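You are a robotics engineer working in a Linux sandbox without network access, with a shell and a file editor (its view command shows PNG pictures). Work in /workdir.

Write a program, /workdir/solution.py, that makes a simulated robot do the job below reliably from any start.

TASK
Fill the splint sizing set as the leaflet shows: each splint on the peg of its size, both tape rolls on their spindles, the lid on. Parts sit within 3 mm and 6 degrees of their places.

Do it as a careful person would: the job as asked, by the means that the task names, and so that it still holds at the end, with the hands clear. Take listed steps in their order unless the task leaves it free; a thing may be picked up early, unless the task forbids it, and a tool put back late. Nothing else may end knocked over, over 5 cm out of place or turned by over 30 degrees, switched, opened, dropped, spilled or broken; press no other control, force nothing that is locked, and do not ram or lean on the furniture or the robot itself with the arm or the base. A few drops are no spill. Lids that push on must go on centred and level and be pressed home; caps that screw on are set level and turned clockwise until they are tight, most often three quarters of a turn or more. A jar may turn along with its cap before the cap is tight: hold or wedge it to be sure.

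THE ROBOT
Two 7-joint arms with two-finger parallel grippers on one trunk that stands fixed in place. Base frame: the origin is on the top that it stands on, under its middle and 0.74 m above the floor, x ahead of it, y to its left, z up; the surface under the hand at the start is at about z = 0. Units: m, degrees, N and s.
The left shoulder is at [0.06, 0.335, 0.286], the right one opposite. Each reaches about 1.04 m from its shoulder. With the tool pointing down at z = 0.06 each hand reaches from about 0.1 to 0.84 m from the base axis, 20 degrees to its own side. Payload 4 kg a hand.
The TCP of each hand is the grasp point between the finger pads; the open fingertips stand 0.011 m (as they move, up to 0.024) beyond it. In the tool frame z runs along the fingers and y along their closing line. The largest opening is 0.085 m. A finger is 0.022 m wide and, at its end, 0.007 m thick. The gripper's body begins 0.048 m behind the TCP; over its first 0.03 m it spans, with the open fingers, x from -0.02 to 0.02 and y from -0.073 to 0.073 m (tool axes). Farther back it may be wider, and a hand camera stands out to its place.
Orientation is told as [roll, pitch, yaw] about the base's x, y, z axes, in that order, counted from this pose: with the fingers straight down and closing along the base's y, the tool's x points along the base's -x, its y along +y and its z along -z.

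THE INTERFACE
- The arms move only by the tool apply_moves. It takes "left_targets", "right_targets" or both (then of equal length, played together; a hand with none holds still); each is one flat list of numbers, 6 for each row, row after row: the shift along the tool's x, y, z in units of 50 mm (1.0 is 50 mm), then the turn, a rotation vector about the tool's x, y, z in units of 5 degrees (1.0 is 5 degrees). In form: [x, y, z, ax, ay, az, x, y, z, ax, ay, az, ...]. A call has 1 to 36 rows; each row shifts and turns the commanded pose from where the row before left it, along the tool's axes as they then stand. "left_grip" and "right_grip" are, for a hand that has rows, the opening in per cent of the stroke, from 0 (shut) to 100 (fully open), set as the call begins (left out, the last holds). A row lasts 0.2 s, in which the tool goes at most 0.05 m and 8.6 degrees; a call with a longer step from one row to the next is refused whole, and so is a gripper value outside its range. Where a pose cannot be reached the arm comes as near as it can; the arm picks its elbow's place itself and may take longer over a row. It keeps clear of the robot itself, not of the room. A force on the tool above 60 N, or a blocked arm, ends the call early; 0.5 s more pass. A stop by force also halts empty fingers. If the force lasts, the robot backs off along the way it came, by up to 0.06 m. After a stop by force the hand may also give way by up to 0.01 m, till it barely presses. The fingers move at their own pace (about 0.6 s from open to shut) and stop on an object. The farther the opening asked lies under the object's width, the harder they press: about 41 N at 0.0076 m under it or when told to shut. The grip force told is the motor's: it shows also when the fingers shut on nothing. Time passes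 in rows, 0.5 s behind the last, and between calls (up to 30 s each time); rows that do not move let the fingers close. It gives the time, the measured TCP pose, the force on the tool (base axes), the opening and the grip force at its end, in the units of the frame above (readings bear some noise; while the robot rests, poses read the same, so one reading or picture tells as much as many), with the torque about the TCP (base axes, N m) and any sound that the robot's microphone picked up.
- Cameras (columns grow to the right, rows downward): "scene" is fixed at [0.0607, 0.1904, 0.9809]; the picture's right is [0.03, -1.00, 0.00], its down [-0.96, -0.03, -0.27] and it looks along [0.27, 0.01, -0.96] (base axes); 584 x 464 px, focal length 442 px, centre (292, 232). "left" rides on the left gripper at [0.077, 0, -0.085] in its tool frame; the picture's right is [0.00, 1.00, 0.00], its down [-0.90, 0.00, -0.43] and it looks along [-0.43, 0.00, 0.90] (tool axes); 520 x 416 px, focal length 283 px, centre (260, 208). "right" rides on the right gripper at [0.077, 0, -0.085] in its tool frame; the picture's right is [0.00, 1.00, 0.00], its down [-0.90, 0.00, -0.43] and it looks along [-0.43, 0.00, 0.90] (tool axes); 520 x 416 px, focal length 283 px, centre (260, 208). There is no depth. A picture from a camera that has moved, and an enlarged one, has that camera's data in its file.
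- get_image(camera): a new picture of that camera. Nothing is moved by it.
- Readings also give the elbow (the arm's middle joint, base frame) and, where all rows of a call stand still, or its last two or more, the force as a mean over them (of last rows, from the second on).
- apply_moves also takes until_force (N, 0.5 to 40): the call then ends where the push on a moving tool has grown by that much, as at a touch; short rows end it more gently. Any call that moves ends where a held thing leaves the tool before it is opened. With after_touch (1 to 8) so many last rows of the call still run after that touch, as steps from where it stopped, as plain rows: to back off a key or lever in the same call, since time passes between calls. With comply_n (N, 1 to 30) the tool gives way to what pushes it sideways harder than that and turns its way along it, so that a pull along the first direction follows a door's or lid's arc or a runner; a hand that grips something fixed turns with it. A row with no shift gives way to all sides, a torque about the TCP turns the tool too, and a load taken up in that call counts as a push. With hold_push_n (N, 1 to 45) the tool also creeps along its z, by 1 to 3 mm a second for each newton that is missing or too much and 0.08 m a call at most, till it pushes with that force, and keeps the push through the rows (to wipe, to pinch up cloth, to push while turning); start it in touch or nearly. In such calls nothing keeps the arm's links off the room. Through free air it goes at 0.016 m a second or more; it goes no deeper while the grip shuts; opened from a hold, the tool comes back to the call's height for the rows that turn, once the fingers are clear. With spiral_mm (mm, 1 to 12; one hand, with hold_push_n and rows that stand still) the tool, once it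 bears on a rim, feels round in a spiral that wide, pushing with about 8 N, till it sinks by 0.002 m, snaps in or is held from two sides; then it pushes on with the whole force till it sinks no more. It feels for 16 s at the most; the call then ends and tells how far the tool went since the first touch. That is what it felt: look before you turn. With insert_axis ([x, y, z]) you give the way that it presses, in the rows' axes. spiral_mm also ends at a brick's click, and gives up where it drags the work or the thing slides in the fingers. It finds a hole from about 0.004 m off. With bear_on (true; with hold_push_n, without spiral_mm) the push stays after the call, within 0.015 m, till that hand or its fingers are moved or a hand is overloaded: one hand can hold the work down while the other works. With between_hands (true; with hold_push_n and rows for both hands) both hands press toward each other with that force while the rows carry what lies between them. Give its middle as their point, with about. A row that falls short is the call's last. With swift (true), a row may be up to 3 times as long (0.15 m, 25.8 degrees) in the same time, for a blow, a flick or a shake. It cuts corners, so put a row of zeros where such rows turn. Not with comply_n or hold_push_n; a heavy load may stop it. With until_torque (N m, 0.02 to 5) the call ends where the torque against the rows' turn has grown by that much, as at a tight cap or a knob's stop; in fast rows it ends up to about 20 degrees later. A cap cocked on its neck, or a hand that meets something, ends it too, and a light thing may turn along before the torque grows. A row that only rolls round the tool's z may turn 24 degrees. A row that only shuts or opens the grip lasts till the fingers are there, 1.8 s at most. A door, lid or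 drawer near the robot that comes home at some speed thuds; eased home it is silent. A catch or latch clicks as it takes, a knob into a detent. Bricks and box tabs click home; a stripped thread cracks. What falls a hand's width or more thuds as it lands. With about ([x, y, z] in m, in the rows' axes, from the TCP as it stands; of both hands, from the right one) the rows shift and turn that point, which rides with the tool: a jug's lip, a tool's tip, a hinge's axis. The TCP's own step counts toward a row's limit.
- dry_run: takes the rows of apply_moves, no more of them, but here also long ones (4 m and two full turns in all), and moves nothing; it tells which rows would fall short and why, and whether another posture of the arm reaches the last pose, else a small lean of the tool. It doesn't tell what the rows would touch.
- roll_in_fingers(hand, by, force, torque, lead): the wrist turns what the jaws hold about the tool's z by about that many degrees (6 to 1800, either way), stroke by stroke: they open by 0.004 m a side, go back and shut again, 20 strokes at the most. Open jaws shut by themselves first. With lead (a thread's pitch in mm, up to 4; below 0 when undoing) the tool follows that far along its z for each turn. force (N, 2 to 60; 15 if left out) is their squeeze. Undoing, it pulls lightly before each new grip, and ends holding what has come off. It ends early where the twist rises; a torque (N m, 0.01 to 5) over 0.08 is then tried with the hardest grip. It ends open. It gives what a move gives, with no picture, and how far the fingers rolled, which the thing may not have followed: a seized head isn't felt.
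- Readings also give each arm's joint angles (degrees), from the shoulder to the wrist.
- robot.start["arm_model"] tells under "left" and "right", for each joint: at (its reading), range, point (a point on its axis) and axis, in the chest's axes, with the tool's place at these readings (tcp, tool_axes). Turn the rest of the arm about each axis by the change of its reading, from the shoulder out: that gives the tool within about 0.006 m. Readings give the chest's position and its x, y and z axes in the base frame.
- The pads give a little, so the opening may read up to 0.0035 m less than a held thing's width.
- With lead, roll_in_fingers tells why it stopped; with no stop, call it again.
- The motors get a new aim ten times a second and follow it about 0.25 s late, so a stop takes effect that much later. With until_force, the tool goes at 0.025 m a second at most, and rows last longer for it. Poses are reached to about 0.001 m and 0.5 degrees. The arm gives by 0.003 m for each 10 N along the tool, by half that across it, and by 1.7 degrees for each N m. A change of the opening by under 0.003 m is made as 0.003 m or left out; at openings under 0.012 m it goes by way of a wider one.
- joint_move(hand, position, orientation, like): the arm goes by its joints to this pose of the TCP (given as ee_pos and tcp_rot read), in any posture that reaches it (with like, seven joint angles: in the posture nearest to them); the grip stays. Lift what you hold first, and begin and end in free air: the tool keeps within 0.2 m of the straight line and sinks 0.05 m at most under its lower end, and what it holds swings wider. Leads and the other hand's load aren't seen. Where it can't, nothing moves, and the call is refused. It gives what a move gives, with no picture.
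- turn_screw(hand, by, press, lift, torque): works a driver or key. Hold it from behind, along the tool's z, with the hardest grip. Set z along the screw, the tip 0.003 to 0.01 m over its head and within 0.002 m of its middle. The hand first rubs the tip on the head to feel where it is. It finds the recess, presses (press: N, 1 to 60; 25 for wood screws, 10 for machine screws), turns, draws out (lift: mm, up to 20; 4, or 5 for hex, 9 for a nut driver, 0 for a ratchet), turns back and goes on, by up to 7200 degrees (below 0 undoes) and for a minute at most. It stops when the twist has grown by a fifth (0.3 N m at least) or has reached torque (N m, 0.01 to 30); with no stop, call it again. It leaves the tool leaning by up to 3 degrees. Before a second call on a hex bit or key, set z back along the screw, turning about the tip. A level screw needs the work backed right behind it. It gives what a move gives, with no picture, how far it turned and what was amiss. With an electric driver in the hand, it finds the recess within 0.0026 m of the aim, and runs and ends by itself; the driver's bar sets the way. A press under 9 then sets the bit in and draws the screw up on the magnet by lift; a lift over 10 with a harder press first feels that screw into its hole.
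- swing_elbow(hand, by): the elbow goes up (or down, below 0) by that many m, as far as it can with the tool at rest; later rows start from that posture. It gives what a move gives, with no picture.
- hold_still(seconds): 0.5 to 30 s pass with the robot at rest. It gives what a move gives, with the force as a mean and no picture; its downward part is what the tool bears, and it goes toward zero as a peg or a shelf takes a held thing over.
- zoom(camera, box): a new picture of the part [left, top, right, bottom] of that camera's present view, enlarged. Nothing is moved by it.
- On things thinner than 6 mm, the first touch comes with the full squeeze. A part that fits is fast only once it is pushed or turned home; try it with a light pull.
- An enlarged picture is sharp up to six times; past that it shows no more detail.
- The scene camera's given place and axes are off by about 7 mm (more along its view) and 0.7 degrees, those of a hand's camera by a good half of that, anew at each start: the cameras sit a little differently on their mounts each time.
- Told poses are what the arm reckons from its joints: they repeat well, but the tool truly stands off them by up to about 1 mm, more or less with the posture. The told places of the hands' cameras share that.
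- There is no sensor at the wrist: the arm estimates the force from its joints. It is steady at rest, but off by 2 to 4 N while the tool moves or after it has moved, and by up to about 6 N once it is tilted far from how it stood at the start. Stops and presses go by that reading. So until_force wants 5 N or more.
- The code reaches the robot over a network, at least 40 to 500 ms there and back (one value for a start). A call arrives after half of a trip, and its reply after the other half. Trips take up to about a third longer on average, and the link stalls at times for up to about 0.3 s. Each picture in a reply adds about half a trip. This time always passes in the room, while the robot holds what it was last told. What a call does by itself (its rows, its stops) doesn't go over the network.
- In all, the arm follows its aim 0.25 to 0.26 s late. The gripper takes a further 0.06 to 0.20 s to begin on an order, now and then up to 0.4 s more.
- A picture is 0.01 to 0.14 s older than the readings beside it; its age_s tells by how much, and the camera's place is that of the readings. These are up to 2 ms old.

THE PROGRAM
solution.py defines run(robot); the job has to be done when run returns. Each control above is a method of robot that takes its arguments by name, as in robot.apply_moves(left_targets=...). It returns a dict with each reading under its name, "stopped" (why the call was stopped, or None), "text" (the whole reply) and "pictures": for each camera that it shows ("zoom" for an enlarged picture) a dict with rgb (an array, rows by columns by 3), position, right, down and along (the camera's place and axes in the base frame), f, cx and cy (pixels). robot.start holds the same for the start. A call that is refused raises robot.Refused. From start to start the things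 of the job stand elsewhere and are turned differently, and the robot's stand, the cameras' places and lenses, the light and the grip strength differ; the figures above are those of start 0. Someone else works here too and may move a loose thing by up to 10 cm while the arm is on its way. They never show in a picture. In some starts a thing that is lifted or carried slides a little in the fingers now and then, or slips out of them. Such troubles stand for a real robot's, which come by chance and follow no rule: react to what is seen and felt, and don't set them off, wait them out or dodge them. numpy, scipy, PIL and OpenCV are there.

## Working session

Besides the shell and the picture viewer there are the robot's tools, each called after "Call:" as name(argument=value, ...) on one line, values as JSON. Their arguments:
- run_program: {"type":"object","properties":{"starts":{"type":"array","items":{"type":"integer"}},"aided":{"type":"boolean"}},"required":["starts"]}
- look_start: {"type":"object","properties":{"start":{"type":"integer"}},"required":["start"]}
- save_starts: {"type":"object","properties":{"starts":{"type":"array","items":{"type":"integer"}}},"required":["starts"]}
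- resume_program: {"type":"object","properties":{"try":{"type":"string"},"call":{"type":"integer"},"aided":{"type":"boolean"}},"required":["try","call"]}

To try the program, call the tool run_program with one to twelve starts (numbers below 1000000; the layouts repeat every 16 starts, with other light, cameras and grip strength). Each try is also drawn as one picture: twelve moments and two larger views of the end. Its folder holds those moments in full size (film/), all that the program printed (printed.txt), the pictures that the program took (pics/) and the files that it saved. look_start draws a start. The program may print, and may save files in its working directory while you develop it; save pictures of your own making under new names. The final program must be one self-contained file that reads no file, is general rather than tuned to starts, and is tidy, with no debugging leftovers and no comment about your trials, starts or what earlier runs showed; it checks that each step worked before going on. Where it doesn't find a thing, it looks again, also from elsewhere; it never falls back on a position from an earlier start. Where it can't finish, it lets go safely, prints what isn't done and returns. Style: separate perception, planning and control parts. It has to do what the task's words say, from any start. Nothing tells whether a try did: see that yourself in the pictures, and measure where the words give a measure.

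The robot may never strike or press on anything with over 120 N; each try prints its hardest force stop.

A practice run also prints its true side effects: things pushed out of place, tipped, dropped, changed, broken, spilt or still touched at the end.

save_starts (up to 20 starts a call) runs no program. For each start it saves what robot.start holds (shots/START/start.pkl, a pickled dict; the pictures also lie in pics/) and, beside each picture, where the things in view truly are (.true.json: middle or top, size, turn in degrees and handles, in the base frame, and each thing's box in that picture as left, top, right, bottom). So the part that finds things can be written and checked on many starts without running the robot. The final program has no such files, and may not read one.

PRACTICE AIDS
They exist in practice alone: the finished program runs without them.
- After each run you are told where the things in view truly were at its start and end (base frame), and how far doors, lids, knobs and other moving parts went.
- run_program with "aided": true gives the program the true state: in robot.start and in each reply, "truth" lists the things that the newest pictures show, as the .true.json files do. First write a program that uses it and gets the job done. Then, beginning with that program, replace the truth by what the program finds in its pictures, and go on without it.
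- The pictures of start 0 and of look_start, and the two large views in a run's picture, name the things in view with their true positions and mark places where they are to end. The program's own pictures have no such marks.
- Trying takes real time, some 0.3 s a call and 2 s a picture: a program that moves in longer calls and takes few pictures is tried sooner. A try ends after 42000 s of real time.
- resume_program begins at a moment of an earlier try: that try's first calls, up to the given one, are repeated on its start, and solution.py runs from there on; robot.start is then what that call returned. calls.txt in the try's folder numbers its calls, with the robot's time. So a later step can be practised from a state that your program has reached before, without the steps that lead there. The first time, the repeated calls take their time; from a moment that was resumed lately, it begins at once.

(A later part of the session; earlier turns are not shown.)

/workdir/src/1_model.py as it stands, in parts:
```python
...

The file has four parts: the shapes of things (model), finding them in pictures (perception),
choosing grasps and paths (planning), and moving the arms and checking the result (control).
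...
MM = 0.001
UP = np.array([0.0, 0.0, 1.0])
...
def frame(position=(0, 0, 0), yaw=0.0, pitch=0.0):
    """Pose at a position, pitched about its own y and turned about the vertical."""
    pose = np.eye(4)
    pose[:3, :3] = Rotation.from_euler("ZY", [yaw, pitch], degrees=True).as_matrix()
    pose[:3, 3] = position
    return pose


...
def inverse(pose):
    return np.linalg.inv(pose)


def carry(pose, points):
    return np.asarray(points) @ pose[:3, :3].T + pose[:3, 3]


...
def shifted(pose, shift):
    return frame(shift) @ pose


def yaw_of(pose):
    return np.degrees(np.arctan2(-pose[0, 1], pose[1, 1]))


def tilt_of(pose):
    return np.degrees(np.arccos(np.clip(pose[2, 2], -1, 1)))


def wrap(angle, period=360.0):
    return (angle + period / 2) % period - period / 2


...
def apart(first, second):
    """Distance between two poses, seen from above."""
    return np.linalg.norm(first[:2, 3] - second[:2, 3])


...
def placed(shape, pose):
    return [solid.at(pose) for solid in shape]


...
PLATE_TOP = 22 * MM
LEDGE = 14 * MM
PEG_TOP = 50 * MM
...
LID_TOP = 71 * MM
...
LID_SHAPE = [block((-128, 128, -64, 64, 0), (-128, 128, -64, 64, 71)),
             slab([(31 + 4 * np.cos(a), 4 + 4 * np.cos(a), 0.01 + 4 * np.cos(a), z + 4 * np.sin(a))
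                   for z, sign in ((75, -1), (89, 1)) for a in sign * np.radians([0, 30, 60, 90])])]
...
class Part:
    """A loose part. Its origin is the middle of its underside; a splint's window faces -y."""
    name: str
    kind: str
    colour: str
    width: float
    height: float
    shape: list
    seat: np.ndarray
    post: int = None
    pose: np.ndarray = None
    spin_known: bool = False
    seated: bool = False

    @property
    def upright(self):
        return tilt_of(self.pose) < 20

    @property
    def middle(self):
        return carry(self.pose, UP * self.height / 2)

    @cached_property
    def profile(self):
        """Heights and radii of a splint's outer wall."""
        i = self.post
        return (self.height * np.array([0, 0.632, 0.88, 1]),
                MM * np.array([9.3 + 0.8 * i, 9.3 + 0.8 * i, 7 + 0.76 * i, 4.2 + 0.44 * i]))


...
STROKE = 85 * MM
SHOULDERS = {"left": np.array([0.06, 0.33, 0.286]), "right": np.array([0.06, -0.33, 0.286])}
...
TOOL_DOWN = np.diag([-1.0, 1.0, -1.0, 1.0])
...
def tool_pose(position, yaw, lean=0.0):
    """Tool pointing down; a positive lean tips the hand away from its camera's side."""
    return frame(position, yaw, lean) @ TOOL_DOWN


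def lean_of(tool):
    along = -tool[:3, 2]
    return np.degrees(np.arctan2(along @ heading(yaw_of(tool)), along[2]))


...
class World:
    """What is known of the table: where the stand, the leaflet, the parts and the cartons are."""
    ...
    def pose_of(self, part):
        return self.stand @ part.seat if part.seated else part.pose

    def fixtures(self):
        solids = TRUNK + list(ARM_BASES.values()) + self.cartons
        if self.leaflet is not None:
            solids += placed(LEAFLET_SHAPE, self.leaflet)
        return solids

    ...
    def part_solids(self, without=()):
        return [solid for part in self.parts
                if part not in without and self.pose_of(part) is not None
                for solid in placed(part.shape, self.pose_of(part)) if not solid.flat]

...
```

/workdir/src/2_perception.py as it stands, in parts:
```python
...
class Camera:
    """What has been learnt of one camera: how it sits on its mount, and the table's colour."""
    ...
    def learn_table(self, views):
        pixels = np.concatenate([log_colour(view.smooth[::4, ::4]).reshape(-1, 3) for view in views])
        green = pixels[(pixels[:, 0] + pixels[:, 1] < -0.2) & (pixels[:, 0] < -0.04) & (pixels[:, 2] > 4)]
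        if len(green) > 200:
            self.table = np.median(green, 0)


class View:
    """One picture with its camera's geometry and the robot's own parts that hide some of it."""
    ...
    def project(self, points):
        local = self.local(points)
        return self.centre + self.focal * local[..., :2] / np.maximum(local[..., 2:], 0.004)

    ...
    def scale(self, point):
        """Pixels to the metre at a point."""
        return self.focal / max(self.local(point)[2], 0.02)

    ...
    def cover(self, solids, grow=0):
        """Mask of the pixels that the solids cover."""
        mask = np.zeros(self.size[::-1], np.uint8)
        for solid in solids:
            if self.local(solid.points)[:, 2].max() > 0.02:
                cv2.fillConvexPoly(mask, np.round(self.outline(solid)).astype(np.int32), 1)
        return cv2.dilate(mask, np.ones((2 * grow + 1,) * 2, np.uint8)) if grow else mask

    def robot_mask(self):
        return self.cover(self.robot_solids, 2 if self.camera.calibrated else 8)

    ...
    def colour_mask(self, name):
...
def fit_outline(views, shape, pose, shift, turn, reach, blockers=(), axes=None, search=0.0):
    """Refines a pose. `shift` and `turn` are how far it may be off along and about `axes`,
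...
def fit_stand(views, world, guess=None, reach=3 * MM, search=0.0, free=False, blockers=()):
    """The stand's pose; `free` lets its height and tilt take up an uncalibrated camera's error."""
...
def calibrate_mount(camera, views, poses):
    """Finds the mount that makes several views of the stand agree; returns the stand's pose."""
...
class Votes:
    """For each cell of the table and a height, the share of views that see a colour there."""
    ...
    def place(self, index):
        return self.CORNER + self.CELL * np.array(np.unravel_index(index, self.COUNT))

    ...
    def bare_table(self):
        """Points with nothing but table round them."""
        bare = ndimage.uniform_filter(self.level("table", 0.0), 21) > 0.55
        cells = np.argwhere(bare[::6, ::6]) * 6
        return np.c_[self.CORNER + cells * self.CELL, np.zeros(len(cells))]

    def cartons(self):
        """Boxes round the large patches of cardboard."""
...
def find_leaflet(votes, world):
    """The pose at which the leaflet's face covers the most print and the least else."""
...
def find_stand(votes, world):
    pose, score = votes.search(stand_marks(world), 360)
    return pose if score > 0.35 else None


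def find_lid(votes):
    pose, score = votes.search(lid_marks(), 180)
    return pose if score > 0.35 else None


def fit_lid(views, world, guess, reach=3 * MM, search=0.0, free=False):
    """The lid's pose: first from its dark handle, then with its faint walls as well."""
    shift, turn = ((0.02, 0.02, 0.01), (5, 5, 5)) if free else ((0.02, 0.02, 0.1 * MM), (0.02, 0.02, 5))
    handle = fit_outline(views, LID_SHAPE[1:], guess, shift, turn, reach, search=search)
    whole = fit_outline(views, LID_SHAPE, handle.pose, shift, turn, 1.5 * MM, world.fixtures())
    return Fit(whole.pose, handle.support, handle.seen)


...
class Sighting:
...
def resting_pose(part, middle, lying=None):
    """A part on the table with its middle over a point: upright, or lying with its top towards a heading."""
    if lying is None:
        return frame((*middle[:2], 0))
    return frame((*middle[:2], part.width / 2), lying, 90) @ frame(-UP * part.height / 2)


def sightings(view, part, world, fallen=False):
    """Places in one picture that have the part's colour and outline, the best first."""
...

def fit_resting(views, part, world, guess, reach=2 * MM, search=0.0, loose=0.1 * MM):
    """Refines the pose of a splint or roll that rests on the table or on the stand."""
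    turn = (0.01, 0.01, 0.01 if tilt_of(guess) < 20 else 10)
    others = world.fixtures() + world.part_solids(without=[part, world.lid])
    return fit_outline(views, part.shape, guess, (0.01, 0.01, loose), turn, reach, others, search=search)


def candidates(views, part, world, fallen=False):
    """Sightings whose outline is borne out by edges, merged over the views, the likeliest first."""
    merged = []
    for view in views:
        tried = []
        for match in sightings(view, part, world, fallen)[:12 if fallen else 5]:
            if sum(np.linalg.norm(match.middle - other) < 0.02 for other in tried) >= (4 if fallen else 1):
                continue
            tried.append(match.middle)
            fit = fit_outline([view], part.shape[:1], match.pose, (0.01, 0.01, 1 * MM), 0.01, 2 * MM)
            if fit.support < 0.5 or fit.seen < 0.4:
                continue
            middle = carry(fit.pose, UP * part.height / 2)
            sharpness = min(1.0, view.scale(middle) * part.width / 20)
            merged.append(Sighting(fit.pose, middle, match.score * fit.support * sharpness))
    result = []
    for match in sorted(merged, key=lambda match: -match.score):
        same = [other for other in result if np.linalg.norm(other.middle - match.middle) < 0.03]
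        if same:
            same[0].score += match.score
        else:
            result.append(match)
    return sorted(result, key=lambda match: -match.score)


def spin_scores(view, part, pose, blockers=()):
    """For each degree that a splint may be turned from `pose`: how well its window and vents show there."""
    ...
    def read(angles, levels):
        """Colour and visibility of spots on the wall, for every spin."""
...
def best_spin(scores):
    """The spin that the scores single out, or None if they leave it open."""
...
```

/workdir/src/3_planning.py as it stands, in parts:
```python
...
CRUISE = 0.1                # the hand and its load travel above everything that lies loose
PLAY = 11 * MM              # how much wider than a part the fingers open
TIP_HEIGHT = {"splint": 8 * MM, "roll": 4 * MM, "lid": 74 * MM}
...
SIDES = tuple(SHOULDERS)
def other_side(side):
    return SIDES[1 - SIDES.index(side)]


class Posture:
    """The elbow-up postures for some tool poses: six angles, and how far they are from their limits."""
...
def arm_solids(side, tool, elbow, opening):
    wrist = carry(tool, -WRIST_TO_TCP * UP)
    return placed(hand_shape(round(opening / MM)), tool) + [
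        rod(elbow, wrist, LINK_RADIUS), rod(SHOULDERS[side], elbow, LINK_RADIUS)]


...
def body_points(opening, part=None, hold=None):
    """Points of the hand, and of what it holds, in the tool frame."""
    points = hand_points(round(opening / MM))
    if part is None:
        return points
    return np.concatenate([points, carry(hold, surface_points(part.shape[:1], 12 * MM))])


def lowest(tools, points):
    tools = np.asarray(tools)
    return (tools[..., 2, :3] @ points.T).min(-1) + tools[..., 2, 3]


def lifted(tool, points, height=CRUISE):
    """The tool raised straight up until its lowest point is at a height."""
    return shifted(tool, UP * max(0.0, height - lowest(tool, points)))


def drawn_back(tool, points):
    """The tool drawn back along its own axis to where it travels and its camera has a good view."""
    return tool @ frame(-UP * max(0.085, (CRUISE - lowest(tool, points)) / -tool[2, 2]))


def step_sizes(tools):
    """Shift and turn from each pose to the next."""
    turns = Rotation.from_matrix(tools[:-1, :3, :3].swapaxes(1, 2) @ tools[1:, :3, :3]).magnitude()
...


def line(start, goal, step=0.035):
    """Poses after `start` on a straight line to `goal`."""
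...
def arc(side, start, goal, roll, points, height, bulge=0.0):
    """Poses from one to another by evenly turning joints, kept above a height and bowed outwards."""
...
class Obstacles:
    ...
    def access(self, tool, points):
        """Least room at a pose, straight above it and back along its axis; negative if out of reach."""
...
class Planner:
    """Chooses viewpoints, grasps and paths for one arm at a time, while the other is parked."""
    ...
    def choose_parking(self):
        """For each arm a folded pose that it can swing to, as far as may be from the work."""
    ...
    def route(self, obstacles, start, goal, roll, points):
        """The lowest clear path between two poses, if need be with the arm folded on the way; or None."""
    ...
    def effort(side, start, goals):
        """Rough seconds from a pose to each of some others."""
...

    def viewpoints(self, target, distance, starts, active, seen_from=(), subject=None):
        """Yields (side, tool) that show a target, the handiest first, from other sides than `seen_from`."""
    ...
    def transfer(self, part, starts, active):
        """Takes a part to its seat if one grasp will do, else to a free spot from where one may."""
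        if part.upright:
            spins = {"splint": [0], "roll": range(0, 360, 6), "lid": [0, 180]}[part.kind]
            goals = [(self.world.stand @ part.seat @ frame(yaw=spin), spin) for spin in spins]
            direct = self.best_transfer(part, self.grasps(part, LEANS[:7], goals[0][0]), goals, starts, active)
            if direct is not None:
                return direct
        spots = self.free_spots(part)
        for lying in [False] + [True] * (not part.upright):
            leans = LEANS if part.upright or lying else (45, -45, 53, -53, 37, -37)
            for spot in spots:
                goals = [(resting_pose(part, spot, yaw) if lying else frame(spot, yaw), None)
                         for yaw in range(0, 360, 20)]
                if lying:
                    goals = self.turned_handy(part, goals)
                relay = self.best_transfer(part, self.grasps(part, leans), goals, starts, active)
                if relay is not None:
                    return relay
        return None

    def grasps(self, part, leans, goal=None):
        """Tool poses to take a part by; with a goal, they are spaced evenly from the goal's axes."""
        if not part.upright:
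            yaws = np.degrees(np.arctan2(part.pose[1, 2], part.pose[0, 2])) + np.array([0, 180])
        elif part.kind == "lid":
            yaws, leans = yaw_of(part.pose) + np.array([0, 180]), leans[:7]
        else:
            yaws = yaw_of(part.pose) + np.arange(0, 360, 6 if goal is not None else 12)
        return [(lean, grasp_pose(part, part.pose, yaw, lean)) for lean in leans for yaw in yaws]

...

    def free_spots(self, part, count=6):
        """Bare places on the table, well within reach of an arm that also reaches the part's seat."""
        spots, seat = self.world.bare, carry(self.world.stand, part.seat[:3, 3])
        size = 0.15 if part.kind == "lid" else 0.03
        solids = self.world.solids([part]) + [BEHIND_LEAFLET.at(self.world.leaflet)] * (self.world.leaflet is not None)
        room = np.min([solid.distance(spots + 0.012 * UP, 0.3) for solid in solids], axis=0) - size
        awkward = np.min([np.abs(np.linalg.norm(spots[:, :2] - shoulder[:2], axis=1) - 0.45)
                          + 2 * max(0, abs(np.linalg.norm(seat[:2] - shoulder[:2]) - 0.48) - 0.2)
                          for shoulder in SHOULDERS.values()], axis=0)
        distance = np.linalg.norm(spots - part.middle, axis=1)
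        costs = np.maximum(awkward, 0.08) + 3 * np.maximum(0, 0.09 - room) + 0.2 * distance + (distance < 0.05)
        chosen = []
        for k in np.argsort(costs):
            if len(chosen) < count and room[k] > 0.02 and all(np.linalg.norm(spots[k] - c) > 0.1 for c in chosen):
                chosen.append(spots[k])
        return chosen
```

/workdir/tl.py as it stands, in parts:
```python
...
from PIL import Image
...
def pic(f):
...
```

```bash
cd /workdir
python3 - <<'E'
s=open('src/1_model.py').read()
s=s.replace("    spin_known: bool = False\n","")
s=s.replace('''    def fixtures(self):''','''    def seat_of(self, part, spin=0.0):
        return self.stand @ part.seat @ frame(yaw=spin)

    def on_stand(self, part):
        """Whether a part is on its own post or, for the lid, over the stand."""
        return part.pose[2, 3] > LEDGE / 2 and apart(part.pose, self.seat_of(part)) < 0.012 and part.upright

    def fixtures(self):''')
s=s.replace("return self.stand @ part.seat if part.seated","return self.seat_of(part) if part.seated")
open('src/1_model.py','w').write(s)
s=open('src/3_planning.py').read()
s=s.replace("(self.world.stand @ part.seat @ frame(yaw=spin), spin)","(self.world.seat_of(part, spin), spin)").replace("carry(self.world.stand, part.seat[:3, 3])","self.world.seat_of(part)[:3, 3]")
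s=s.replace('''    def grasps(self, part, leans, goal=None):
        """Tool poses to take a part by; with a goal, they are spaced evenly from the goal's axes."""''','''    def grasps(self, part, leans):
        """Leans and tool poses to take a part by."""''').replace("np.arange(0, 360, 6 if goal is not None else 12)","np.arange(0, 360, 6)").replace("LEANS[:7], goals[0][0])","LEANS[:7])")
s=s.replace('''    def free_spots(self''','''    def set_down(self, side, start, part, hold):
        """A pose on the table where a hand can leave the part that it holds, or None."""
        obstacles, points = self.obstacles(side, [part]), body_points(part.width + PLAY)
        lying = tilt_of(tool_pose((0, 0, 0), 0) @ hold) > 55 and part.kind != "lid"
        for spot in self.free_spots(part, 20):
            goals = [resting_pose(part, spot, yaw) if lying else frame(spot, yaw) for yaw in range(0, 360, 20)]
            tools = np.array(goals) @ inverse(hold)
            for k in np.argsort(self.effort(side, start, tools)):
                if obstacles.access(tools[k], points) > 0:
                    return goals[k]
        return None

    def free_spots(self''')
open('src/3_planning.py','w').write(s)

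s=open('src/2_perception.py').read()
s=s.replace('''            fit = fit_outline([view], part.shape[:1], match.pose, (0.01, 0.01, 1 * MM), 0.01, 2 * MM)
''','''            turn = (0.01, 0.01, 0.01 if tilt_of(match.pose) < 20 else 10)
            fit = fit_outline([view], part.shape[:1], match.pose, (0.01, 0.01, 1 * MM), turn, 2 * MM)
''')
s=s.replace('''def fit_resting(views, part, world, guess, reach=2 * MM, search=0.0, loose=0.1 * MM):
    """Refines the pose of a splint or roll that rests on the table or on the stand."""
    turn = (0.01, 0.01, 0.01 if tilt_of(guess) < 20 else 10)
    others = world.fixtures() + world.part_solids(without=[part, world.lid])
    return fit_outline(views, part.shape, guess, (0.01, 0.01, loose), turn, reach, others, search=search)
''','''def fit_resting(view, part, world, guess):
    """Refines the pose of a splint or roll that rests on the table."""
    turn = (0.01, 0.01, 0.01 if tilt_of(guess) < 20 else 10)
    others = world.fixtures() + world.part_solids(without=[part, world.lid])
    return fit_outline([view], part.shape, guess, (0.01, 0.01, 0.1 * MM), turn, 2 * MM, others, search=3 * MM)


def fit_on_post(view, part, world):
    """How high a splint or roll sits on its post."""
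    others = world.part_solids(without=[part, world.lid])
    guess = frame(world.seat_of(part)[:3, 3], yaw_of(part.pose))
    return fit_outline([view], part.shape, guess, (0.1 * MM, 0.1 * MM, 0.01), 0.01, 2.5 * MM, others)


def fit_held(views, part, tool, hold):
    """A held part's pose; it may have slid along the pads and turned about their closing line."""
    shape = LID_SHAPE[1:] if part.kind == "lid" else part.shape
    return fit_outline(views, shape, tool @ hold, (5 * MM, 0.5 * MM, 5 * MM), (0.3, 8, 0.3), 2 * MM,
                       axes=tool[:3, :3], search=6 * MM)


def colour_share(view, part, pose):
    """How much of what is visible of a part's outline has the part's colour."""
    inside = view.cover(placed(part.shape[-1:] if part.kind == "lid" else part.shape[:1], pose))
    inside &= 1 - (view.robot_mask() | view.cover(placed(part.shape[1:2] * (part.kind == "roll"), pose)))
    return view.colour_mask(part.colour)[inside > 0].sum() / (inside.sum() + 1)
''')
s=s.replace('''    return sorted(result, key=lambda match: -match.score)


def spin_scores''','''    twins = [other for other in world.parts
             if other is not part and other.colour == part.colour and other.pose is not None]
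    return sorted((match for match in result
                   if all(np.linalg.norm(match.middle - twin.middle) > 0.03 for twin in twins)),
                  key=lambda match: -match.score)


def track_parts(view, world, skip=None):
    """Brings the places of the loose splints and rolls up to date from one picture."""
    for part in world.parts[:-1]:
        if part is skip or part.seated:
            continue
        for match in candidates([view], part, world):
            moved = np.inf if part.pose is None else apart(match.pose, part.pose)
            close = np.linalg.norm(match.middle - view.eye) < 0.45
            if close and (moved < 0.025 and part.upright or match.score > 0.6 and not 0.15 < moved < np.inf):
                part.pose = match.pose
                break


def spin_scores''')
open('src/2_perception.py','w').write(s)
E
cat > src/4_control.py <<'E'

# ======================================================================================
# CONTROL
# ======================================================================================

SQUEEZE = 4.5 * MM          # how far under a part's width the fingers are told to close
TOUCH = 8.0                 # newtons that count as a touch
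ROWS_PER_CALL = 36
ATTEMPTS = 10               # transfers that one part may take
SEAT_SHIFT, SEAT_TURN = 2.2 * MM, 3.5


class Setback(Exception):
    """A step has not worked out: the part is looked at again and the step is planned anew."""


class Arm:
    """One arm with its camera: sends poses to it as rows and keeps its readings."""

    def __init__(self, robot, side):
        self.robot, self.side, self.camera = robot, side, Camera()
        self.note(robot.start)
        self.aim = self.tool
        self.load = None
        self.hold = None

    def note(self, reply):
        side = self.side
        self.tool = frame(reply[f"{side}_ee_pos"])
        self.tool[:3, :3] = Rotation.from_euler("xyz", reply[f"{side}_tcp_rot"], degrees=True).as_matrix()
        self.tool = self.tool @ TOOL_DOWN
        self.opening = reply[f"{side}_gripper_width"]
        self.squeeze = reply[f"{side}_grasp_force"]
        self.elbow = np.array(reply[f"{side}_elbow"])
        self.roll = reply[f"{side}_joint angles"][6] * np.sign(SHOULDERS[side][1])

    def command(self, control, **arguments):
        try:
            return control(**arguments)
        except self.robot.Refused as refusal:
            raise Setback(f"the robot refused a call ({refusal})") from None

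    def rows(self, tools):
        rows = []
        for before, after in zip([self.aim, *tools], tools):
            step = inverse(before) @ after
            rows += [*step[:3, 3] / 0.05, *Rotation.from_matrix(step[:3, :3]).as_rotvec(degrees=True) / 5]
        return {f"{self.side}_targets": [round(float(value), 6) for value in rows]}

    def reaches(self, tools):
        return "would fall short" not in self.command(self.robot.dry_run, **self.rows(tools))["text"]

    def follow(self, tools, opening=None, **guard):
        """Moves through some poses; returns why the move was stopped, or None."""
        grip = {} if opening is None else {f"{self.side}_grip": float(np.clip(100 * opening / STROKE, 0, 100))}
        reply = self.command(self.robot.apply_moves, **self.rows(tools), **grip, **guard)
        self.note(reply)
        (length,), (angle,) = step_sizes(np.array([self.tool, tools[-1]]))
        self.aim = self.tool if reply["stopped"] or length > 0.9 * MM or angle > 0.6 else tools[-1]
        return reply["stopped"]

    def glide(self, goal, step=0.035):
        if reason := self.follow(line(self.aim, goal, step)):
            raise Setback(f"the {self.side} arm was stopped ({reason})")

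    def feel_towards(self, goal, force=TOUCH):
        """Moves gently, slowest at the end, until a touch; returns how far short of the goal it is."""
        way = (self.aim - goal)[:3, 3]
        length = np.linalg.norm(way)
        near = shifted(goal, way * min(1.0, 8 * MM / length))
        self.follow(line(self.aim, near, max(4 * MM, length / 28)) + line(near, goal, 1.5 * MM), until_force=force)
        return (self.tool - goal)[:3, 3] @ way / length

    def set_opening(self, opening):
        self.follow([self.aim], opening)

    def raise_elbow(self):
        """Brings the elbow back to the posture that the planner reckons with."""
        if np.linalg.norm(self.elbow - Posture(self.side, self.tool).elbow[0]) > 0.05:
            self.note(self.command(self.robot.swing_elbow, hand=self.side, by=0.3))

    @property
    def solids(self):
        return arm_solids(self.side, self.tool, self.elbow, self.opening)

    @property
    def gripping(self):
        return self.squeeze > 5 and self.opening > self.load.width - SQUEEZE + 0.7 * MM


class Robot:
    """Both arms and the cameras: one arm works while the other is parked."""

    def __init__(self, robot, planner):
        self.robot, self.planner = robot, planner
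        self.arms = {side: Arm(robot, side) for side in SIDES}
        self.scene_camera = Camera()
        self.active = self.arms[SIDES[0]]

    def view_of(self, picture, arm=None):
        solids = [solid for other in self.arms.values() if other is not arm for solid in other.solids]
        if arm is None:
            return View(picture, self.scene_camera, solids)
        return View(picture, arm.camera, solids + arm.solids[:7] + arm.solids[-1:])

    def look(self, arm=None):
        """A new picture from a hand's camera, or from the scene camera."""
        name = "scene" if arm is None else arm.side
        return self.view_of(self.robot.get_image(camera=name)["pictures"][name], arm)

    def zoom(self, arm, wide, point, radius):
        """An enlarged picture round a point of the present view."""
        half = wide.size / 2 * np.clip(2 * radius * wide.scale(point) / wide.size[1], 1 / 6, 0.8)
        centre = np.clip(wide.project(point), half, wide.size - half)
        box = [int(value) for value in (*(centre - half), *(centre + half))]
        return self.view_of(self.robot.zoom(camera=arm.side, box=box)["pictures"]["zoom"], arm)

    def starts(self):
        return {side: arm.aim for side, arm in self.arms.items()}

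    def travel(self, arm, goal, opening=None):
        """Takes an arm to a pose by a clear path, once the other arm is out of its way."""
        self.park(self.arms[other_side(arm.side)])
        self.active = arm
        self.drive(arm, goal, opening)

    def park(self, arm):
        goal = self.planner.parking[arm.side]
        if np.linalg.norm((arm.aim - goal)[:3, 3]) > 0.02:
            self.drive(arm, goal)

    def drive(self, arm, goal, opening=None):
        other = self.arms[other_side(arm.side)]
        obstacles = self.planner.obstacles(arm.side, [arm.load], other.solids)
        points = body_points(max(arm.opening, opening or 0), arm.load, arm.hold)
        path = self.planner.route(obstacles, arm.aim, goal, arm.roll, points) or []
        for tools in np.array_split(path, len(path) // 24 + 1):
            if not len(tools) or not arm.reaches(tools):
                arm.raise_elbow()
                if not len(tools) or not arm.reaches(tools):
                    self.planner.refused.append((arm.side, goal))
                    raise Setback(f"the {arm.side} arm has no way there")
            if reason := arm.follow(tools, opening):
                raise Setback(f"the {arm.side} arm was stopped ({reason})")
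        arm.raise_elbow()

    def go_and_face(self, target, distance, seen_from=(), subject=None, only=None):
        """Aims a hand's camera at a target; returns that arm."""
        for _ in range(4):
            starts = self.starts() if only is None else {only.side: only.aim}
            choice = next(self.planner.viewpoints(target, distance, starts, (only or self.active).side,
                                                  seen_from, subject), None)
            if choice is None:
                break
            try:
                self.travel(self.arms[choice[0]], choice[1], 0.06)
                return self.active
            except Setback:
                self.planner.refused.append(choice)
        raise Setback("there is no viewpoint to be had")


def bearing(view, point):
    """The side from which a view shows a point."""
    x, y, _ = view.eye - point
    return np.degrees(np.arctan2(y, x))


class Looking:
    """Moves the cameras about and keeps the world up to date."""

    def __init__(self, robot, world):
        self.robot, self.world = robot, world
        self.recent = []

    def survey(self):
        """Each hand looks all round from on high; from that the large things and the parts are placed."""
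        robot, world, views = self.robot, self.world, []
        for height, rolls, lean in ((0.38, (135, 45, -45, -135), 0), (0.45, (150, 75, 0, -75, -150), 12)):
            for arm in robot.arms.values():
                position = (*arm.aim[:2, 3], height)
                swing = Posture(arm.side, arm.aim).angles[0, 0]
                arm.glide(shifted(arm.aim, UP * (height - arm.aim[2, 3])))
                for roll in np.copysign(1, arm.roll) * np.array(rolls):
                    goal = tool_pose(position, swing + 180 - roll, lean)
                    arm.follow(arc(arm.side, arm.aim, goal, arm.roll, body_points(STROKE), 0))
                    views.append(robot.look(arm))
                arm.raise_elbow()
            views.append(robot.look())
            for camera in {view.camera for view in views}:
                camera.learn_table([view for view in views if view.camera is camera])
            votes = Votes(views)
            world.stand, world.lid.pose = find_stand(votes, world), find_lid(votes)
            world.leaflet = find_leaflet(votes, world)
            if all(pose is not None for pose in (world.stand, world.lid.pose, world.leaflet)):
                break
        world.cartons, world.bare = votes.cartons(), votes.bare_table()
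        if world.stand is None or world.leaflet is None:
            raise Setback("the stand or the leaflet is nowhere to be seen")
        for part in world.parts[:-1]:
            part.pose = next((match.pose for match in candidates(views, part, world)), None)
        self.recent = views

    def picture(self, arm, subject=None):
        """A new picture; the parts in it, but for the subject, are noted on the way."""
        view = self.robot.look(arm)
        self.recent = self.recent[-11:] + [view]
        track_parts(view, self.world, subject)
        return view

    def calibrate(self, arm):
        """Learns how a hand's camera sits from views of the stand from three sides."""
        views, poses = [], []
        for _ in range(9):
            middle = carry(self.world.stand, UP * PLATE_TOP)
            self.robot.go_and_face(middle, 0.25, [bearing(view, middle) for view in views], only=arm)
            view = self.picture(arm)
            fit = fit_stand([view], self.world, reach=4 * MM, search=14 * MM, free=True)
            if fit.support < 0.6 or (poses and apart(fit.pose, poses[0]) > 0.014):
                self.world.stand = self.seek_stand(arm)
                views, poses = [], []
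                continue
            views.append(view)
            poses.append(fit.pose)
            if len(views) == 3:
                self.world.stand = calibrate_mount(arm.camera, views, poses)
                return
        raise Setback("the stand cannot be made out")

    def overview(self, target, only=None):
        """Yields wide views of a place from several sides."""
        seen_from = []
        for _ in range(3):
            view = self.picture(self.robot.go_and_face(target, 0.38, seen_from, only=only))
            seen_from.append(bearing(view, target))
            yield view

    def seek_stand(self, arm):
        """The stand's pose after it has been moved."""
        views = []
        for view in self.overview(self.world.stand[:3, 3], arm):
            views.append(view)
            if (guess := find_stand(Votes(views), self.world)) is not None:
                fit = fit_stand([view], self.world, guess, 4 * MM, 12 * MM, free=not arm.camera.calibrated)
                if fit.support > 0.6:
                    return frame((*fit.pose[:2, 3], 0), yaw_of(fit.pose))
        raise Setback("the stand cannot be found")

    def check_stand(self, arm, view):
        """Refines the stand's pose from a view; False if it is plainly not there any more."""
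        load = [] if arm.load in (None, self.world.lid) else placed(arm.load.shape[:1], arm.tool @ arm.hold)
        for search in (0, 12 * MM):
            fit = fit_stand([view], self.world, search=search, blockers=load)
            if fit.seen < 0.15:
                return True
            if fit.support > 0.6:
                self.world.stand = frame((*fit.pose[:2, 3], 0), yaw_of(fit.pose))
                return True
        return False

    def locate(self, part):
        """Measures a part from close by, and searches for it if it is not where it was."""
        if part.pose is not None and self.inspect(part):
            return
        last, rejected = part.pose, []
        for views in self.search_views(last):
            for pose in self.guesses(views, part)[:3]:
                if all(apart(pose, other) > 0.02 for other in rejected):
                    part.pose = pose
                    if self.inspect(part):
                        return
                    rejected.append(pose)
            part.pose = None
        raise Setback(f"the {part.name} cannot be found")

    def guesses(self, views, part):
        if part.kind == "lid":
            return [pose for pose in [find_lid(Votes(views))] if pose is not None]
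        return [match.pose for match in candidates(views, part, self.world, fallen=True)]

    def search_views(self, last):
        """Yields fresh sets of views, first of where a part was last, then of the whole table."""
        yield self.recent[-1:] + [self.robot.look()]
        centre = (self.world.stand if last is None else last)[:3, 3] * (1, 1, 0)
        targets = [centre]
        for spot in sorted(self.world.bare, key=lambda spot: np.linalg.norm(spot - centre)):
            if all(np.linalg.norm(spot - other) > 0.28 for other in targets):
                targets.append(spot)
        for target in targets:
            try:
                for view in itertools.islice(self.overview(target), 3 if target is centre else 2):
                    yield [view]
            except Setback:
                continue
            yield [self.robot.look()]

    def inspect(self, part):
        """Looks at a part from close by, from more sides if its window does not show. False if it is not there."""
        seen_from, scores, arm = [], np.zeros(360), self.robot.active
        for attempt in range(4):
            if attempt or not self.faces(arm, part):
                arm = self.robot.go_and_face(part.middle, 0.24 + 0.07 * (part.kind == "lid"), seen_from, part)
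                if not arm.camera.calibrated:
                    self.calibrate(arm)
                    self.robot.go_and_face(part.middle, 0.24 + 0.07 * (part.kind == "lid"), seen_from, part, arm)
            before, view = part.pose, self.measure(arm, part)
            if view is None:
                return False
            if part.kind != "splint" or not part.upright:
                return True
            if apart(before, part.pose) > 4 * MM:
                scores[:] = 0
            scores += self.spin_evidence(view, part)
            if (spin := best_spin(scores)) is not None:
                part.pose = frame(part.pose[:3, 3], spin)
                break
            seen_from.append(bearing(view, part.middle))
        return True

    def spin_evidence(self, view, part):
        others = self.world.part_solids(without=[part, self.world.lid])
        return spin_scores(view, part, frame(part.pose[:3, 3]), others)

    @staticmethod
    def faces(arm, part):
        """Whether a hand's camera has a part close in front of it already."""
        x, y, z = carry(inverse(arm.tool), part.middle)
        return arm.camera.calibrated and np.hypot(x, y) < 0.02 and 0.06 < z < 0.2

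    def measure(self, arm, part):
        """Updates a part's pose from where the hand is; returns the close view, or None if it is not there."""
        world, wide = self.world, self.picture(arm, part)
        mounted = world.on_stand(part)
        if part.kind == "lid":
            close = self.robot.zoom(arm, wide, carry(part.pose, UP * LID_TOP), 0.055)
            fit = fit_lid([wide, close], world, part.pose, search=12 * MM, free=mounted)
        elif mounted:
            if not self.check_stand(arm, wide):
                world.stand = self.seek_stand(arm)
                part.pose = world.seat_of(part)
                return self.measure(self.robot.go_and_face(part.middle, 0.24, subject=part, only=arm), part)
            close = self.robot.zoom(arm, wide, part.middle, 0.04)
            fit = fit_on_post(close, part, world)
        else:
            matches = candidates([wide], part, world) or candidates([wide], part, world, fallen=True)
            match = min(matches, key=lambda match: apart(match.pose, part.pose), default=None)
            if match is None or apart(match.pose, part.pose) > 0.15:
                return None
            close = self.robot.zoom(arm, wide, match.middle, 0.045)
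            fit = fit_resting(close, part, world, frame(match.pose[:3, 3], yaw_of(part.pose))
                              if tilt_of(match.pose) < 20 else match.pose)
            if fit.support < 0.75:
                fits = [fit_resting(close, part, world, match.pose) for match in sightings(close, part, world, True)[:4]]
                fit = max([fit] + fits, key=lambda fit: fit.support)
        if fit.support < 0.45 or fit.seen < 0.3 or colour_share(close, part, fit.pose) < 0.3:
            return None
        part.pose = fit.pose
        return close


class Handling:
    """Picks parts up, carries them and puts them down, checking each step."""

    def __init__(self, robot, looking, planner, world):
        self.robot, self.looking, self.planner, self.world = robot, looking, planner, world

    def transfer(self, part):
        """One move of a part: to its seat, or to a spot from where it can be taken better."""
        plan = self.planner.transfer(part, self.robot.starts(), self.robot.active.side)
        if plan is None:
            raise Setback(f"no hand can take the {part.name}")
        arm = self.robot.arms[plan.side]
        if not arm.camera.calibrated:
            self.looking.calibrate(arm)
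        self.pick(arm, part, plan.grasp)
        if plan.spin is None:
            self.put_down(arm, plan.goal)
        else:
            self.put_on_stand(arm, plan.spin)

    def pick(self, arm, part, grasp):
        opening, before = part.width + PLAY, part.pose
        points = body_points(opening)
        self.robot.travel(arm, drawn_back(grasp, points), opening)
        view = self.looking.measure(arm, part)
        if view is None or apart(before, part.pose) > 5 * MM or abs(tilt_of(before) - tilt_of(part.pose)) > 20:
            raise Setback(f"the {part.name} is not where it was")
        if part.kind == "lid" or not part.upright:
            grasp = part.pose @ inverse(before) @ grasp
        else:
            grasp = shifted(grasp, (part.pose - before)[:3, 3] * (1, 1, 0))
            part.pose = frame(part.pose[:3, 3], yaw_of(before))
        if self.planner.obstacles(arm.side, [part]).access(grasp, points) < -1.5 * MM:
            raise Setback(f"something is in the way at the {part.name}")
        if not arm.reaches(line(arm.aim, grasp)):
            self.planner.refused.append((arm.side, grasp))
            raise Setback(f"the {part.name} is out of reach this way")
        arm.glide(grasp @ frame(-UP * (part.height - TIP_HEIGHT[part.kind] + 0.012)))
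        if arm.feel_towards(grasp) > 3 * MM:
            raise Setback(f"the fingers met something at the {part.name}")
        arm.set_opening(part.width - SQUEEZE)
        arm.load, arm.hold = part, inverse(arm.tool) @ part.pose
        arm.hold[1, 3] = 0.0
        if not arm.gripping or arm.opening > part.width + 3 * MM:
            arm.load = None
            arm.set_opening(opening)
            raise Setback(f"the fingers have missed the {part.name}")
        part.seated = False
        self.check_hold(arm, self.robot.look(arm))
        points = body_points(part.width, part, arm.hold)
        arm.glide(shifted(arm.aim, UP * 0.035), 8 * MM)
        arm.glide(lifted(arm.aim, points))

    def check_hold(self, arm, wide):
        """Measures where the held part sits in the fingers."""
        part = arm.load
        close = self.robot.zoom(arm, wide, arm.tool[:3, 3] + 8 * MM * arm.tool[:3, 2], 0.045)
        fit = fit_held([close], part, arm.tool, arm.hold)
        if not arm.gripping:
            raise Setback(f"the {part.name} has slipped out")
        return fit

    def hover(self, arm, goal):
        """Carries the held part over a goal; returns the picture taken there."""
        part = arm.load
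        points = body_points(part.width, part, arm.hold)
        self.robot.travel(arm, lifted(goal @ inverse(arm.hold), points))
        part.pose = arm.tool @ arm.hold
        view = self.looking.picture(arm, part)
        self.check_hold(arm, view)
        return view

    def put_on_stand(self, arm, spin):
        part, world = arm.load, self.world
        points = body_points(part.width + PLAY)
        for _ in range(4):
            planned = world.seat_of(part, spin)
            if self.planner.obstacles(arm.side, [part]).access(planned @ inverse(arm.hold), points) < -2 * MM:
                break
            if not self.looking.check_stand(arm, self.hover(arm, planned)):
                break
            goal = world.seat_of(part, spin)
            if apart(goal, planned) > 5 * MM:
                continue
            clear = 0.085 - LEDGE if part.kind == "lid" else PEG_TOP - PLATE_TOP + 6 * MM
            if self.lower(arm, goal, clear) < (3 * MM if part.kind == "lid" else 8 * MM):
                return self.let_go(arm, goal)
            arm.glide(lifted(arm.aim, body_points(part.width, part, arm.hold)), 0.015)
        raise Setback(f"the {part.name} does not go on")

    def put_down(self, arm, goal):
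        self.hover(arm, goal)
        if self.lower(arm, goal, 0.03) > 6 * MM:
            raise Setback(f"something lies where the {arm.load.name} was to go")
        self.let_go(arm, goal)

    def lower(self, arm, goal, clear):
        """Lowers the held part until it rests; returns how far above its goal that is."""
        tool, beyond = goal @ inverse(arm.hold), 2 * MM
        arm.glide(shifted(tool, UP * (arm.aim - tool)[2, 3]))
        arm.glide(shifted(tool, UP * clear), 0.02)
        return arm.feel_towards(shifted(tool, -UP * beyond)) - beyond

    def let_go(self, arm, pose):
        part, arm.load = arm.load, None
        part.pose = pose
        arm.set_opening(part.width + PLAY)
        arm.glide(drawn_back(arm.aim, body_points(part.width + PLAY)), 0.02)

    def recover(self):
        """After a setback: the hand comes up, and what it still holds goes down on a free spot."""
        arm = self.robot.active
        if arm.load is not None and not arm.gripping:
            arm.load.pose = frame(carry(arm.tool, arm.hold[:3, 3]) * (1, 1, 0))
            arm.load = None
        points = body_points(arm.opening, arm.load, arm.hold)
        if lowest(arm.aim, points) < CRUISE - 5 * MM:
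            arm.follow(line(arm.aim, lifted(arm.aim, points), 0.015))
        if arm.load is not None:
            arm.load.pose = arm.tool @ arm.hold
            goal = self.planner.set_down(arm.side, arm.aim, arm.load, arm.hold)
            if goal is None:
                raise Setback(f"there is no room to put the {arm.load.name} down")
            self.put_down(arm, goal)


class Job:
    """The steps of the leaflet, each repeated until the pictures show that it is done."""

    def __init__(self, robot):
        self.world = World()
        self.planner = Planner(self.world)
        self.robot = Robot(robot, self.planner)
        self.looking = Looking(self.robot, self.world)
        self.handling = Handling(self.robot, self.looking, self.planner, self.world)

    def in_place(self, part):
        error = inverse(self.world.seat_of(part)) @ part.pose
        period = {"splint": 360, "roll": 1, "lid": 180}[part.kind]
        return (np.linalg.norm(error[:3, 3]) < SEAT_SHIFT and tilt_of(error) < SEAT_TURN
                and abs(wrap(yaw_of(error), period)) < SEAT_TURN)

    def seat(self, part):
        """Works on one part until it is seen in its place."""
        for _ in range(ATTEMPTS):
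            try:
                self.handling.recover()
                self.looking.locate(part)
                if self.in_place(part):
                    part.seated = True
                    return
                self.handling.transfer(part)
            except Setback as setback:
                print(f"{part.name}: {setback}")

    def run(self):
        self.looking.survey()
        self.planner.choose_parking()
        for part in self.world.parts:
            self.seat(part)


def run(robot):
    job = Job(robot)
    try:
        job.run()
    except Setback as setback:
        print(f"Stopped: {setback}")
    left = [part.name for part in job.world.parts if not part.seated]
    print("Not done: " + ", ".join(left) if left else "The set is filled and closed.")
E
cat > dev.py <<'E'


# ---------------- DEV LAYER ----------------
import time as _time, sys as _sys
np.set_printoptions(precision=1, suppress=True, linewidth=200)
_T=[0.0]; _N=[0]; _LOG=open('dev.txt','w'); _ROBOT=[None]
def _log(*a): print(f'[{_T[0]:.0f}s c{_N[0]}]',*a,file=_LOG,flush=True)
def _p(pose): return 'None' if pose is None else f'{pose[:3,3]*1e3} y{yaw_of(pose):.1f} t{tilt_of(pose):.1f}'
class _Spy:
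    def __init__(s,r): s._r=r; s.start=r.start; s.Refused=r.Refused
    def __getattr__(s,n):
        f=getattr(s._r,n)
        def g(**k):
            try: r=f(**k)
            except s._r.Refused as e: _log('REFUSED',n,e); raise
            _N[0]+=1; _T[0]=r.get('t',_T[0]) or _T[0]
            if r.get('stopped'): _log('  stop:',n,r['stopped'][:160])
            if n=='dry_run' and 'every row' not in r['text']: _log('  dry:',r['text'][:400])
            return r
        return g
def _wrap(owner,name,show):
    f=owner[name] if isinstance(owner,dict) else getattr(owner,name)
    def g(*a,**k):
        try: r=f(*a,**k)
        except Setback as e: _log('  !!',name,e); raise
        m=show(r,*a,**k)
        if m: _log(name,m)
        return r
    if isinstance(owner,dict): owner[name]=g
    else: setattr(owner,name,g)
_G=globals()
_f=lambda r:f'{_p(r.pose)} sup {r.support:.2f} seen {r.seen:.2f}'
_wrap(_G,'fit_stand',lambda r,*a,**k:_f(r))
_wrap(_G,'fit_lid',lambda r,*a,**k:_f(r))
_wrap(_G,'fit_resting',lambda r,v,p,*a:p.colour+' '+_f(r))
_wrap(_G,'fit_on_post',lambda r,v,p,w:p.colour+f' d{(r.pose-w.seat_of(p))[:3,3]*1e3} sup {r.support:.2f} seen {r.seen:.2f} col {colour_share(v,p,r.pose):.2f}')
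def _held(r,vs,p,tool,hold,*a,**k):
    h=inverse(tool)@r.pose; m=UP*p.height/2 if p.kind!='lid' else UP*.082
    return f'{p.colour} d{(carry(h,m)-carry(hold,m))*1e3} rot{Rotation.from_matrix(h[:3,:3]@hold[:3,:3].T).as_rotvec(degrees=True)} sup {r.support:.2f} seen {r.seen:.2f} col {colour_share(vs[-1],p,r.pose):.2f}'
_wrap(_G,'fit_held',_held)
_wrap(_G,'best_spin',lambda r,s:f'{None if r is None else round(wrap(r),1)} max {s.max():.1f}')
_wrap(_G,'calibrate_mount',lambda r,c,*a:f'{c.mount[:3,3]*1e3} {Rotation.from_matrix(c.mount[:3,:3]).as_rotvec(degrees=True)*10}/10 {_p(r)}')
_wrap(Planner,'transfer',lambda r,s,p,*a:f'== {p.name} '+('None' if r is None else f'{r.side} yaw {yaw_of(r.grasp):.0f} lean {lean_of(r.grasp):.0f} spin {r.spin} goal {_p(r.goal)}'))
_wrap(Looking,'survey',lambda r,s:' '.join([_p(s.world.stand),'leaf',_p(s.world.leaflet)]+[p.colour+str(None if p.pose is None else (p.pose[:2,3]*1e3).round()) for p in s.world.parts]))
_wrap(Arm,'feel_towards',lambda r,s,g,*a,**k:f'short {r*1e3:.1f} err{(s.tool-g)[:3,3]*1e3}')
_wrap(Arm,'set_opening',lambda r,s,o:f'{o*1e3:.1f} -> {s.opening*1e3:.1f} F {s.squeeze}')
_wrap(Robot,'drive',lambda r,s,a,g,*b:f'{a.side} {(g[:3,3]*1e3).round()} y{yaw_of(g):.0f} l{lean_of(g):.0f} roll {a.roll:.0f} elb {np.linalg.norm(a.elbow-Posture(a.side,a.tool).elbow[0])*1e3:.0f}'+(f' w {a.opening*1e3:.1f} F {a.squeeze}' if a.load else ''))
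_wrap(Job,'in_place',lambda r,s,p:f'{p.name} {r} {_p(inverse(s.world.seat_of(p))@p.pose)}' if s.world.on_stand(p) else '')
_run=run
def run(robot):
    t=_time.process_time(); _run(_Spy(robot)); _log('END cpu',round(_time.process_time()-t))
E
cat > build.sh <<'E'
cd /workdir; cat src/[0-9]_*.py > solution.py; [ "$1" = dev ] && cat dev.py >> solution.py; python3 -m py_compile solution.py
E
sh build.sh dev; python3 -m pyflakes solution.py 2>&1 | head
```

```text
python3.13: No module named pyflakes
```

Call:
run_program(starts=[1])

```text
start 1: the program ran to its end; ended at 528 s after 421 calls; force stops 0; side effects: none; picture: runs/010_start1/film.png
truly, at the start (base frame, m): sizing stand middle [0.352, 0.202, 0.025], turned -136.0 degrees; white mallet splint middle [0.534, 0.37, 0.02], turned 12.0 degrees; yellow mallet splint middle [0.171, -0.081, 0.021], turned -123.0 degrees; orange mallet splint middle [0.131, 0.188, 0.022], turned -45.0 degrees; red mallet splint middle [0.394, 0.426, 0.023], turned 146.0 degrees; purple mallet splint middle [0.278, -0.03, 0.024], turned -79.0 degrees; blue mallet splint middle [0.219, 0.01, 0.025], turned -142.0 degrees; green mallet splint middle [0.48, 0.515, 0.026], turned 30.0 degrees; black mallet splint middle [0.313, 0.363, 0.027], turned 67.0 degrees; strapping tape roll middle [0.458, 0.35, 0.013], turned 155.0 degrees; strapping tape roll middle [0.256, 0.322, 0.013], turned 74.0 degrees; sizing set lid middle [0.467, 0.099, 0.047], turned -135.0 degrees; sizing set leaflet middle [0.585, -0.048, 0.133], turned -135.0 degrees
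truly, at the end (base frame, m): sizing stand middle [0.351, 0.2, 0.025], turned -135.0 degrees; white mallet splint middle [0.403, 0.291, 0.042], turned -135.0 degrees; yellow mallet splint middle [0.371, 0.259, 0.043], turned -136.0 degrees; orange mallet splint middle [0.338, 0.227, 0.044], turned -136.0 degrees; red mallet splint middle [0.306, 0.195, 0.045], turned -135.0 degrees; purple mallet splint middle [0.445, 0.25, 0.046], turned -136.0 degrees; blue mallet splint middle [0.412, 0.218, 0.047], turned -134.0 degrees; green mallet splint middle [0.379, 0.186, 0.048], turned -134.0 degrees; black mallet splint middle [0.346, 0.153, 0.049], turned -135.0 degrees; strapping tape roll middle [0.264, 0.155, 0.035], turned 152.0 degrees; strapping tape roll middle [0.304, 0.115, 0.035], turned 107.0 degrees; sizing set lid middle [0.352, 0.199, 0.061], turned -135.0 degrees; sizing set leaflet middle [0.585, -0.048, 0.133], turned -135.0 degrees; set sleeves carton middle [0.237, -0.414, 0.06], turned -133.0 degrees
red splint (size 4): there is no viewpoint to be had
red splint (size 4): there is no viewpoint to be had
red splint (size 4): there is no viewpoint to be had
red splint (size 4): there is no viewpoint to be had
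red splint (size 4): there is no viewpoint to be had
red splint (size 4): there is no viewpoint to be had
red splint (size 4): there is no viewpoint to be had
red splint (size 4): there is no viewpoint to be had
red splint (size 4): there is no viewpoint to be had
Not done: red splint (size 4)
```

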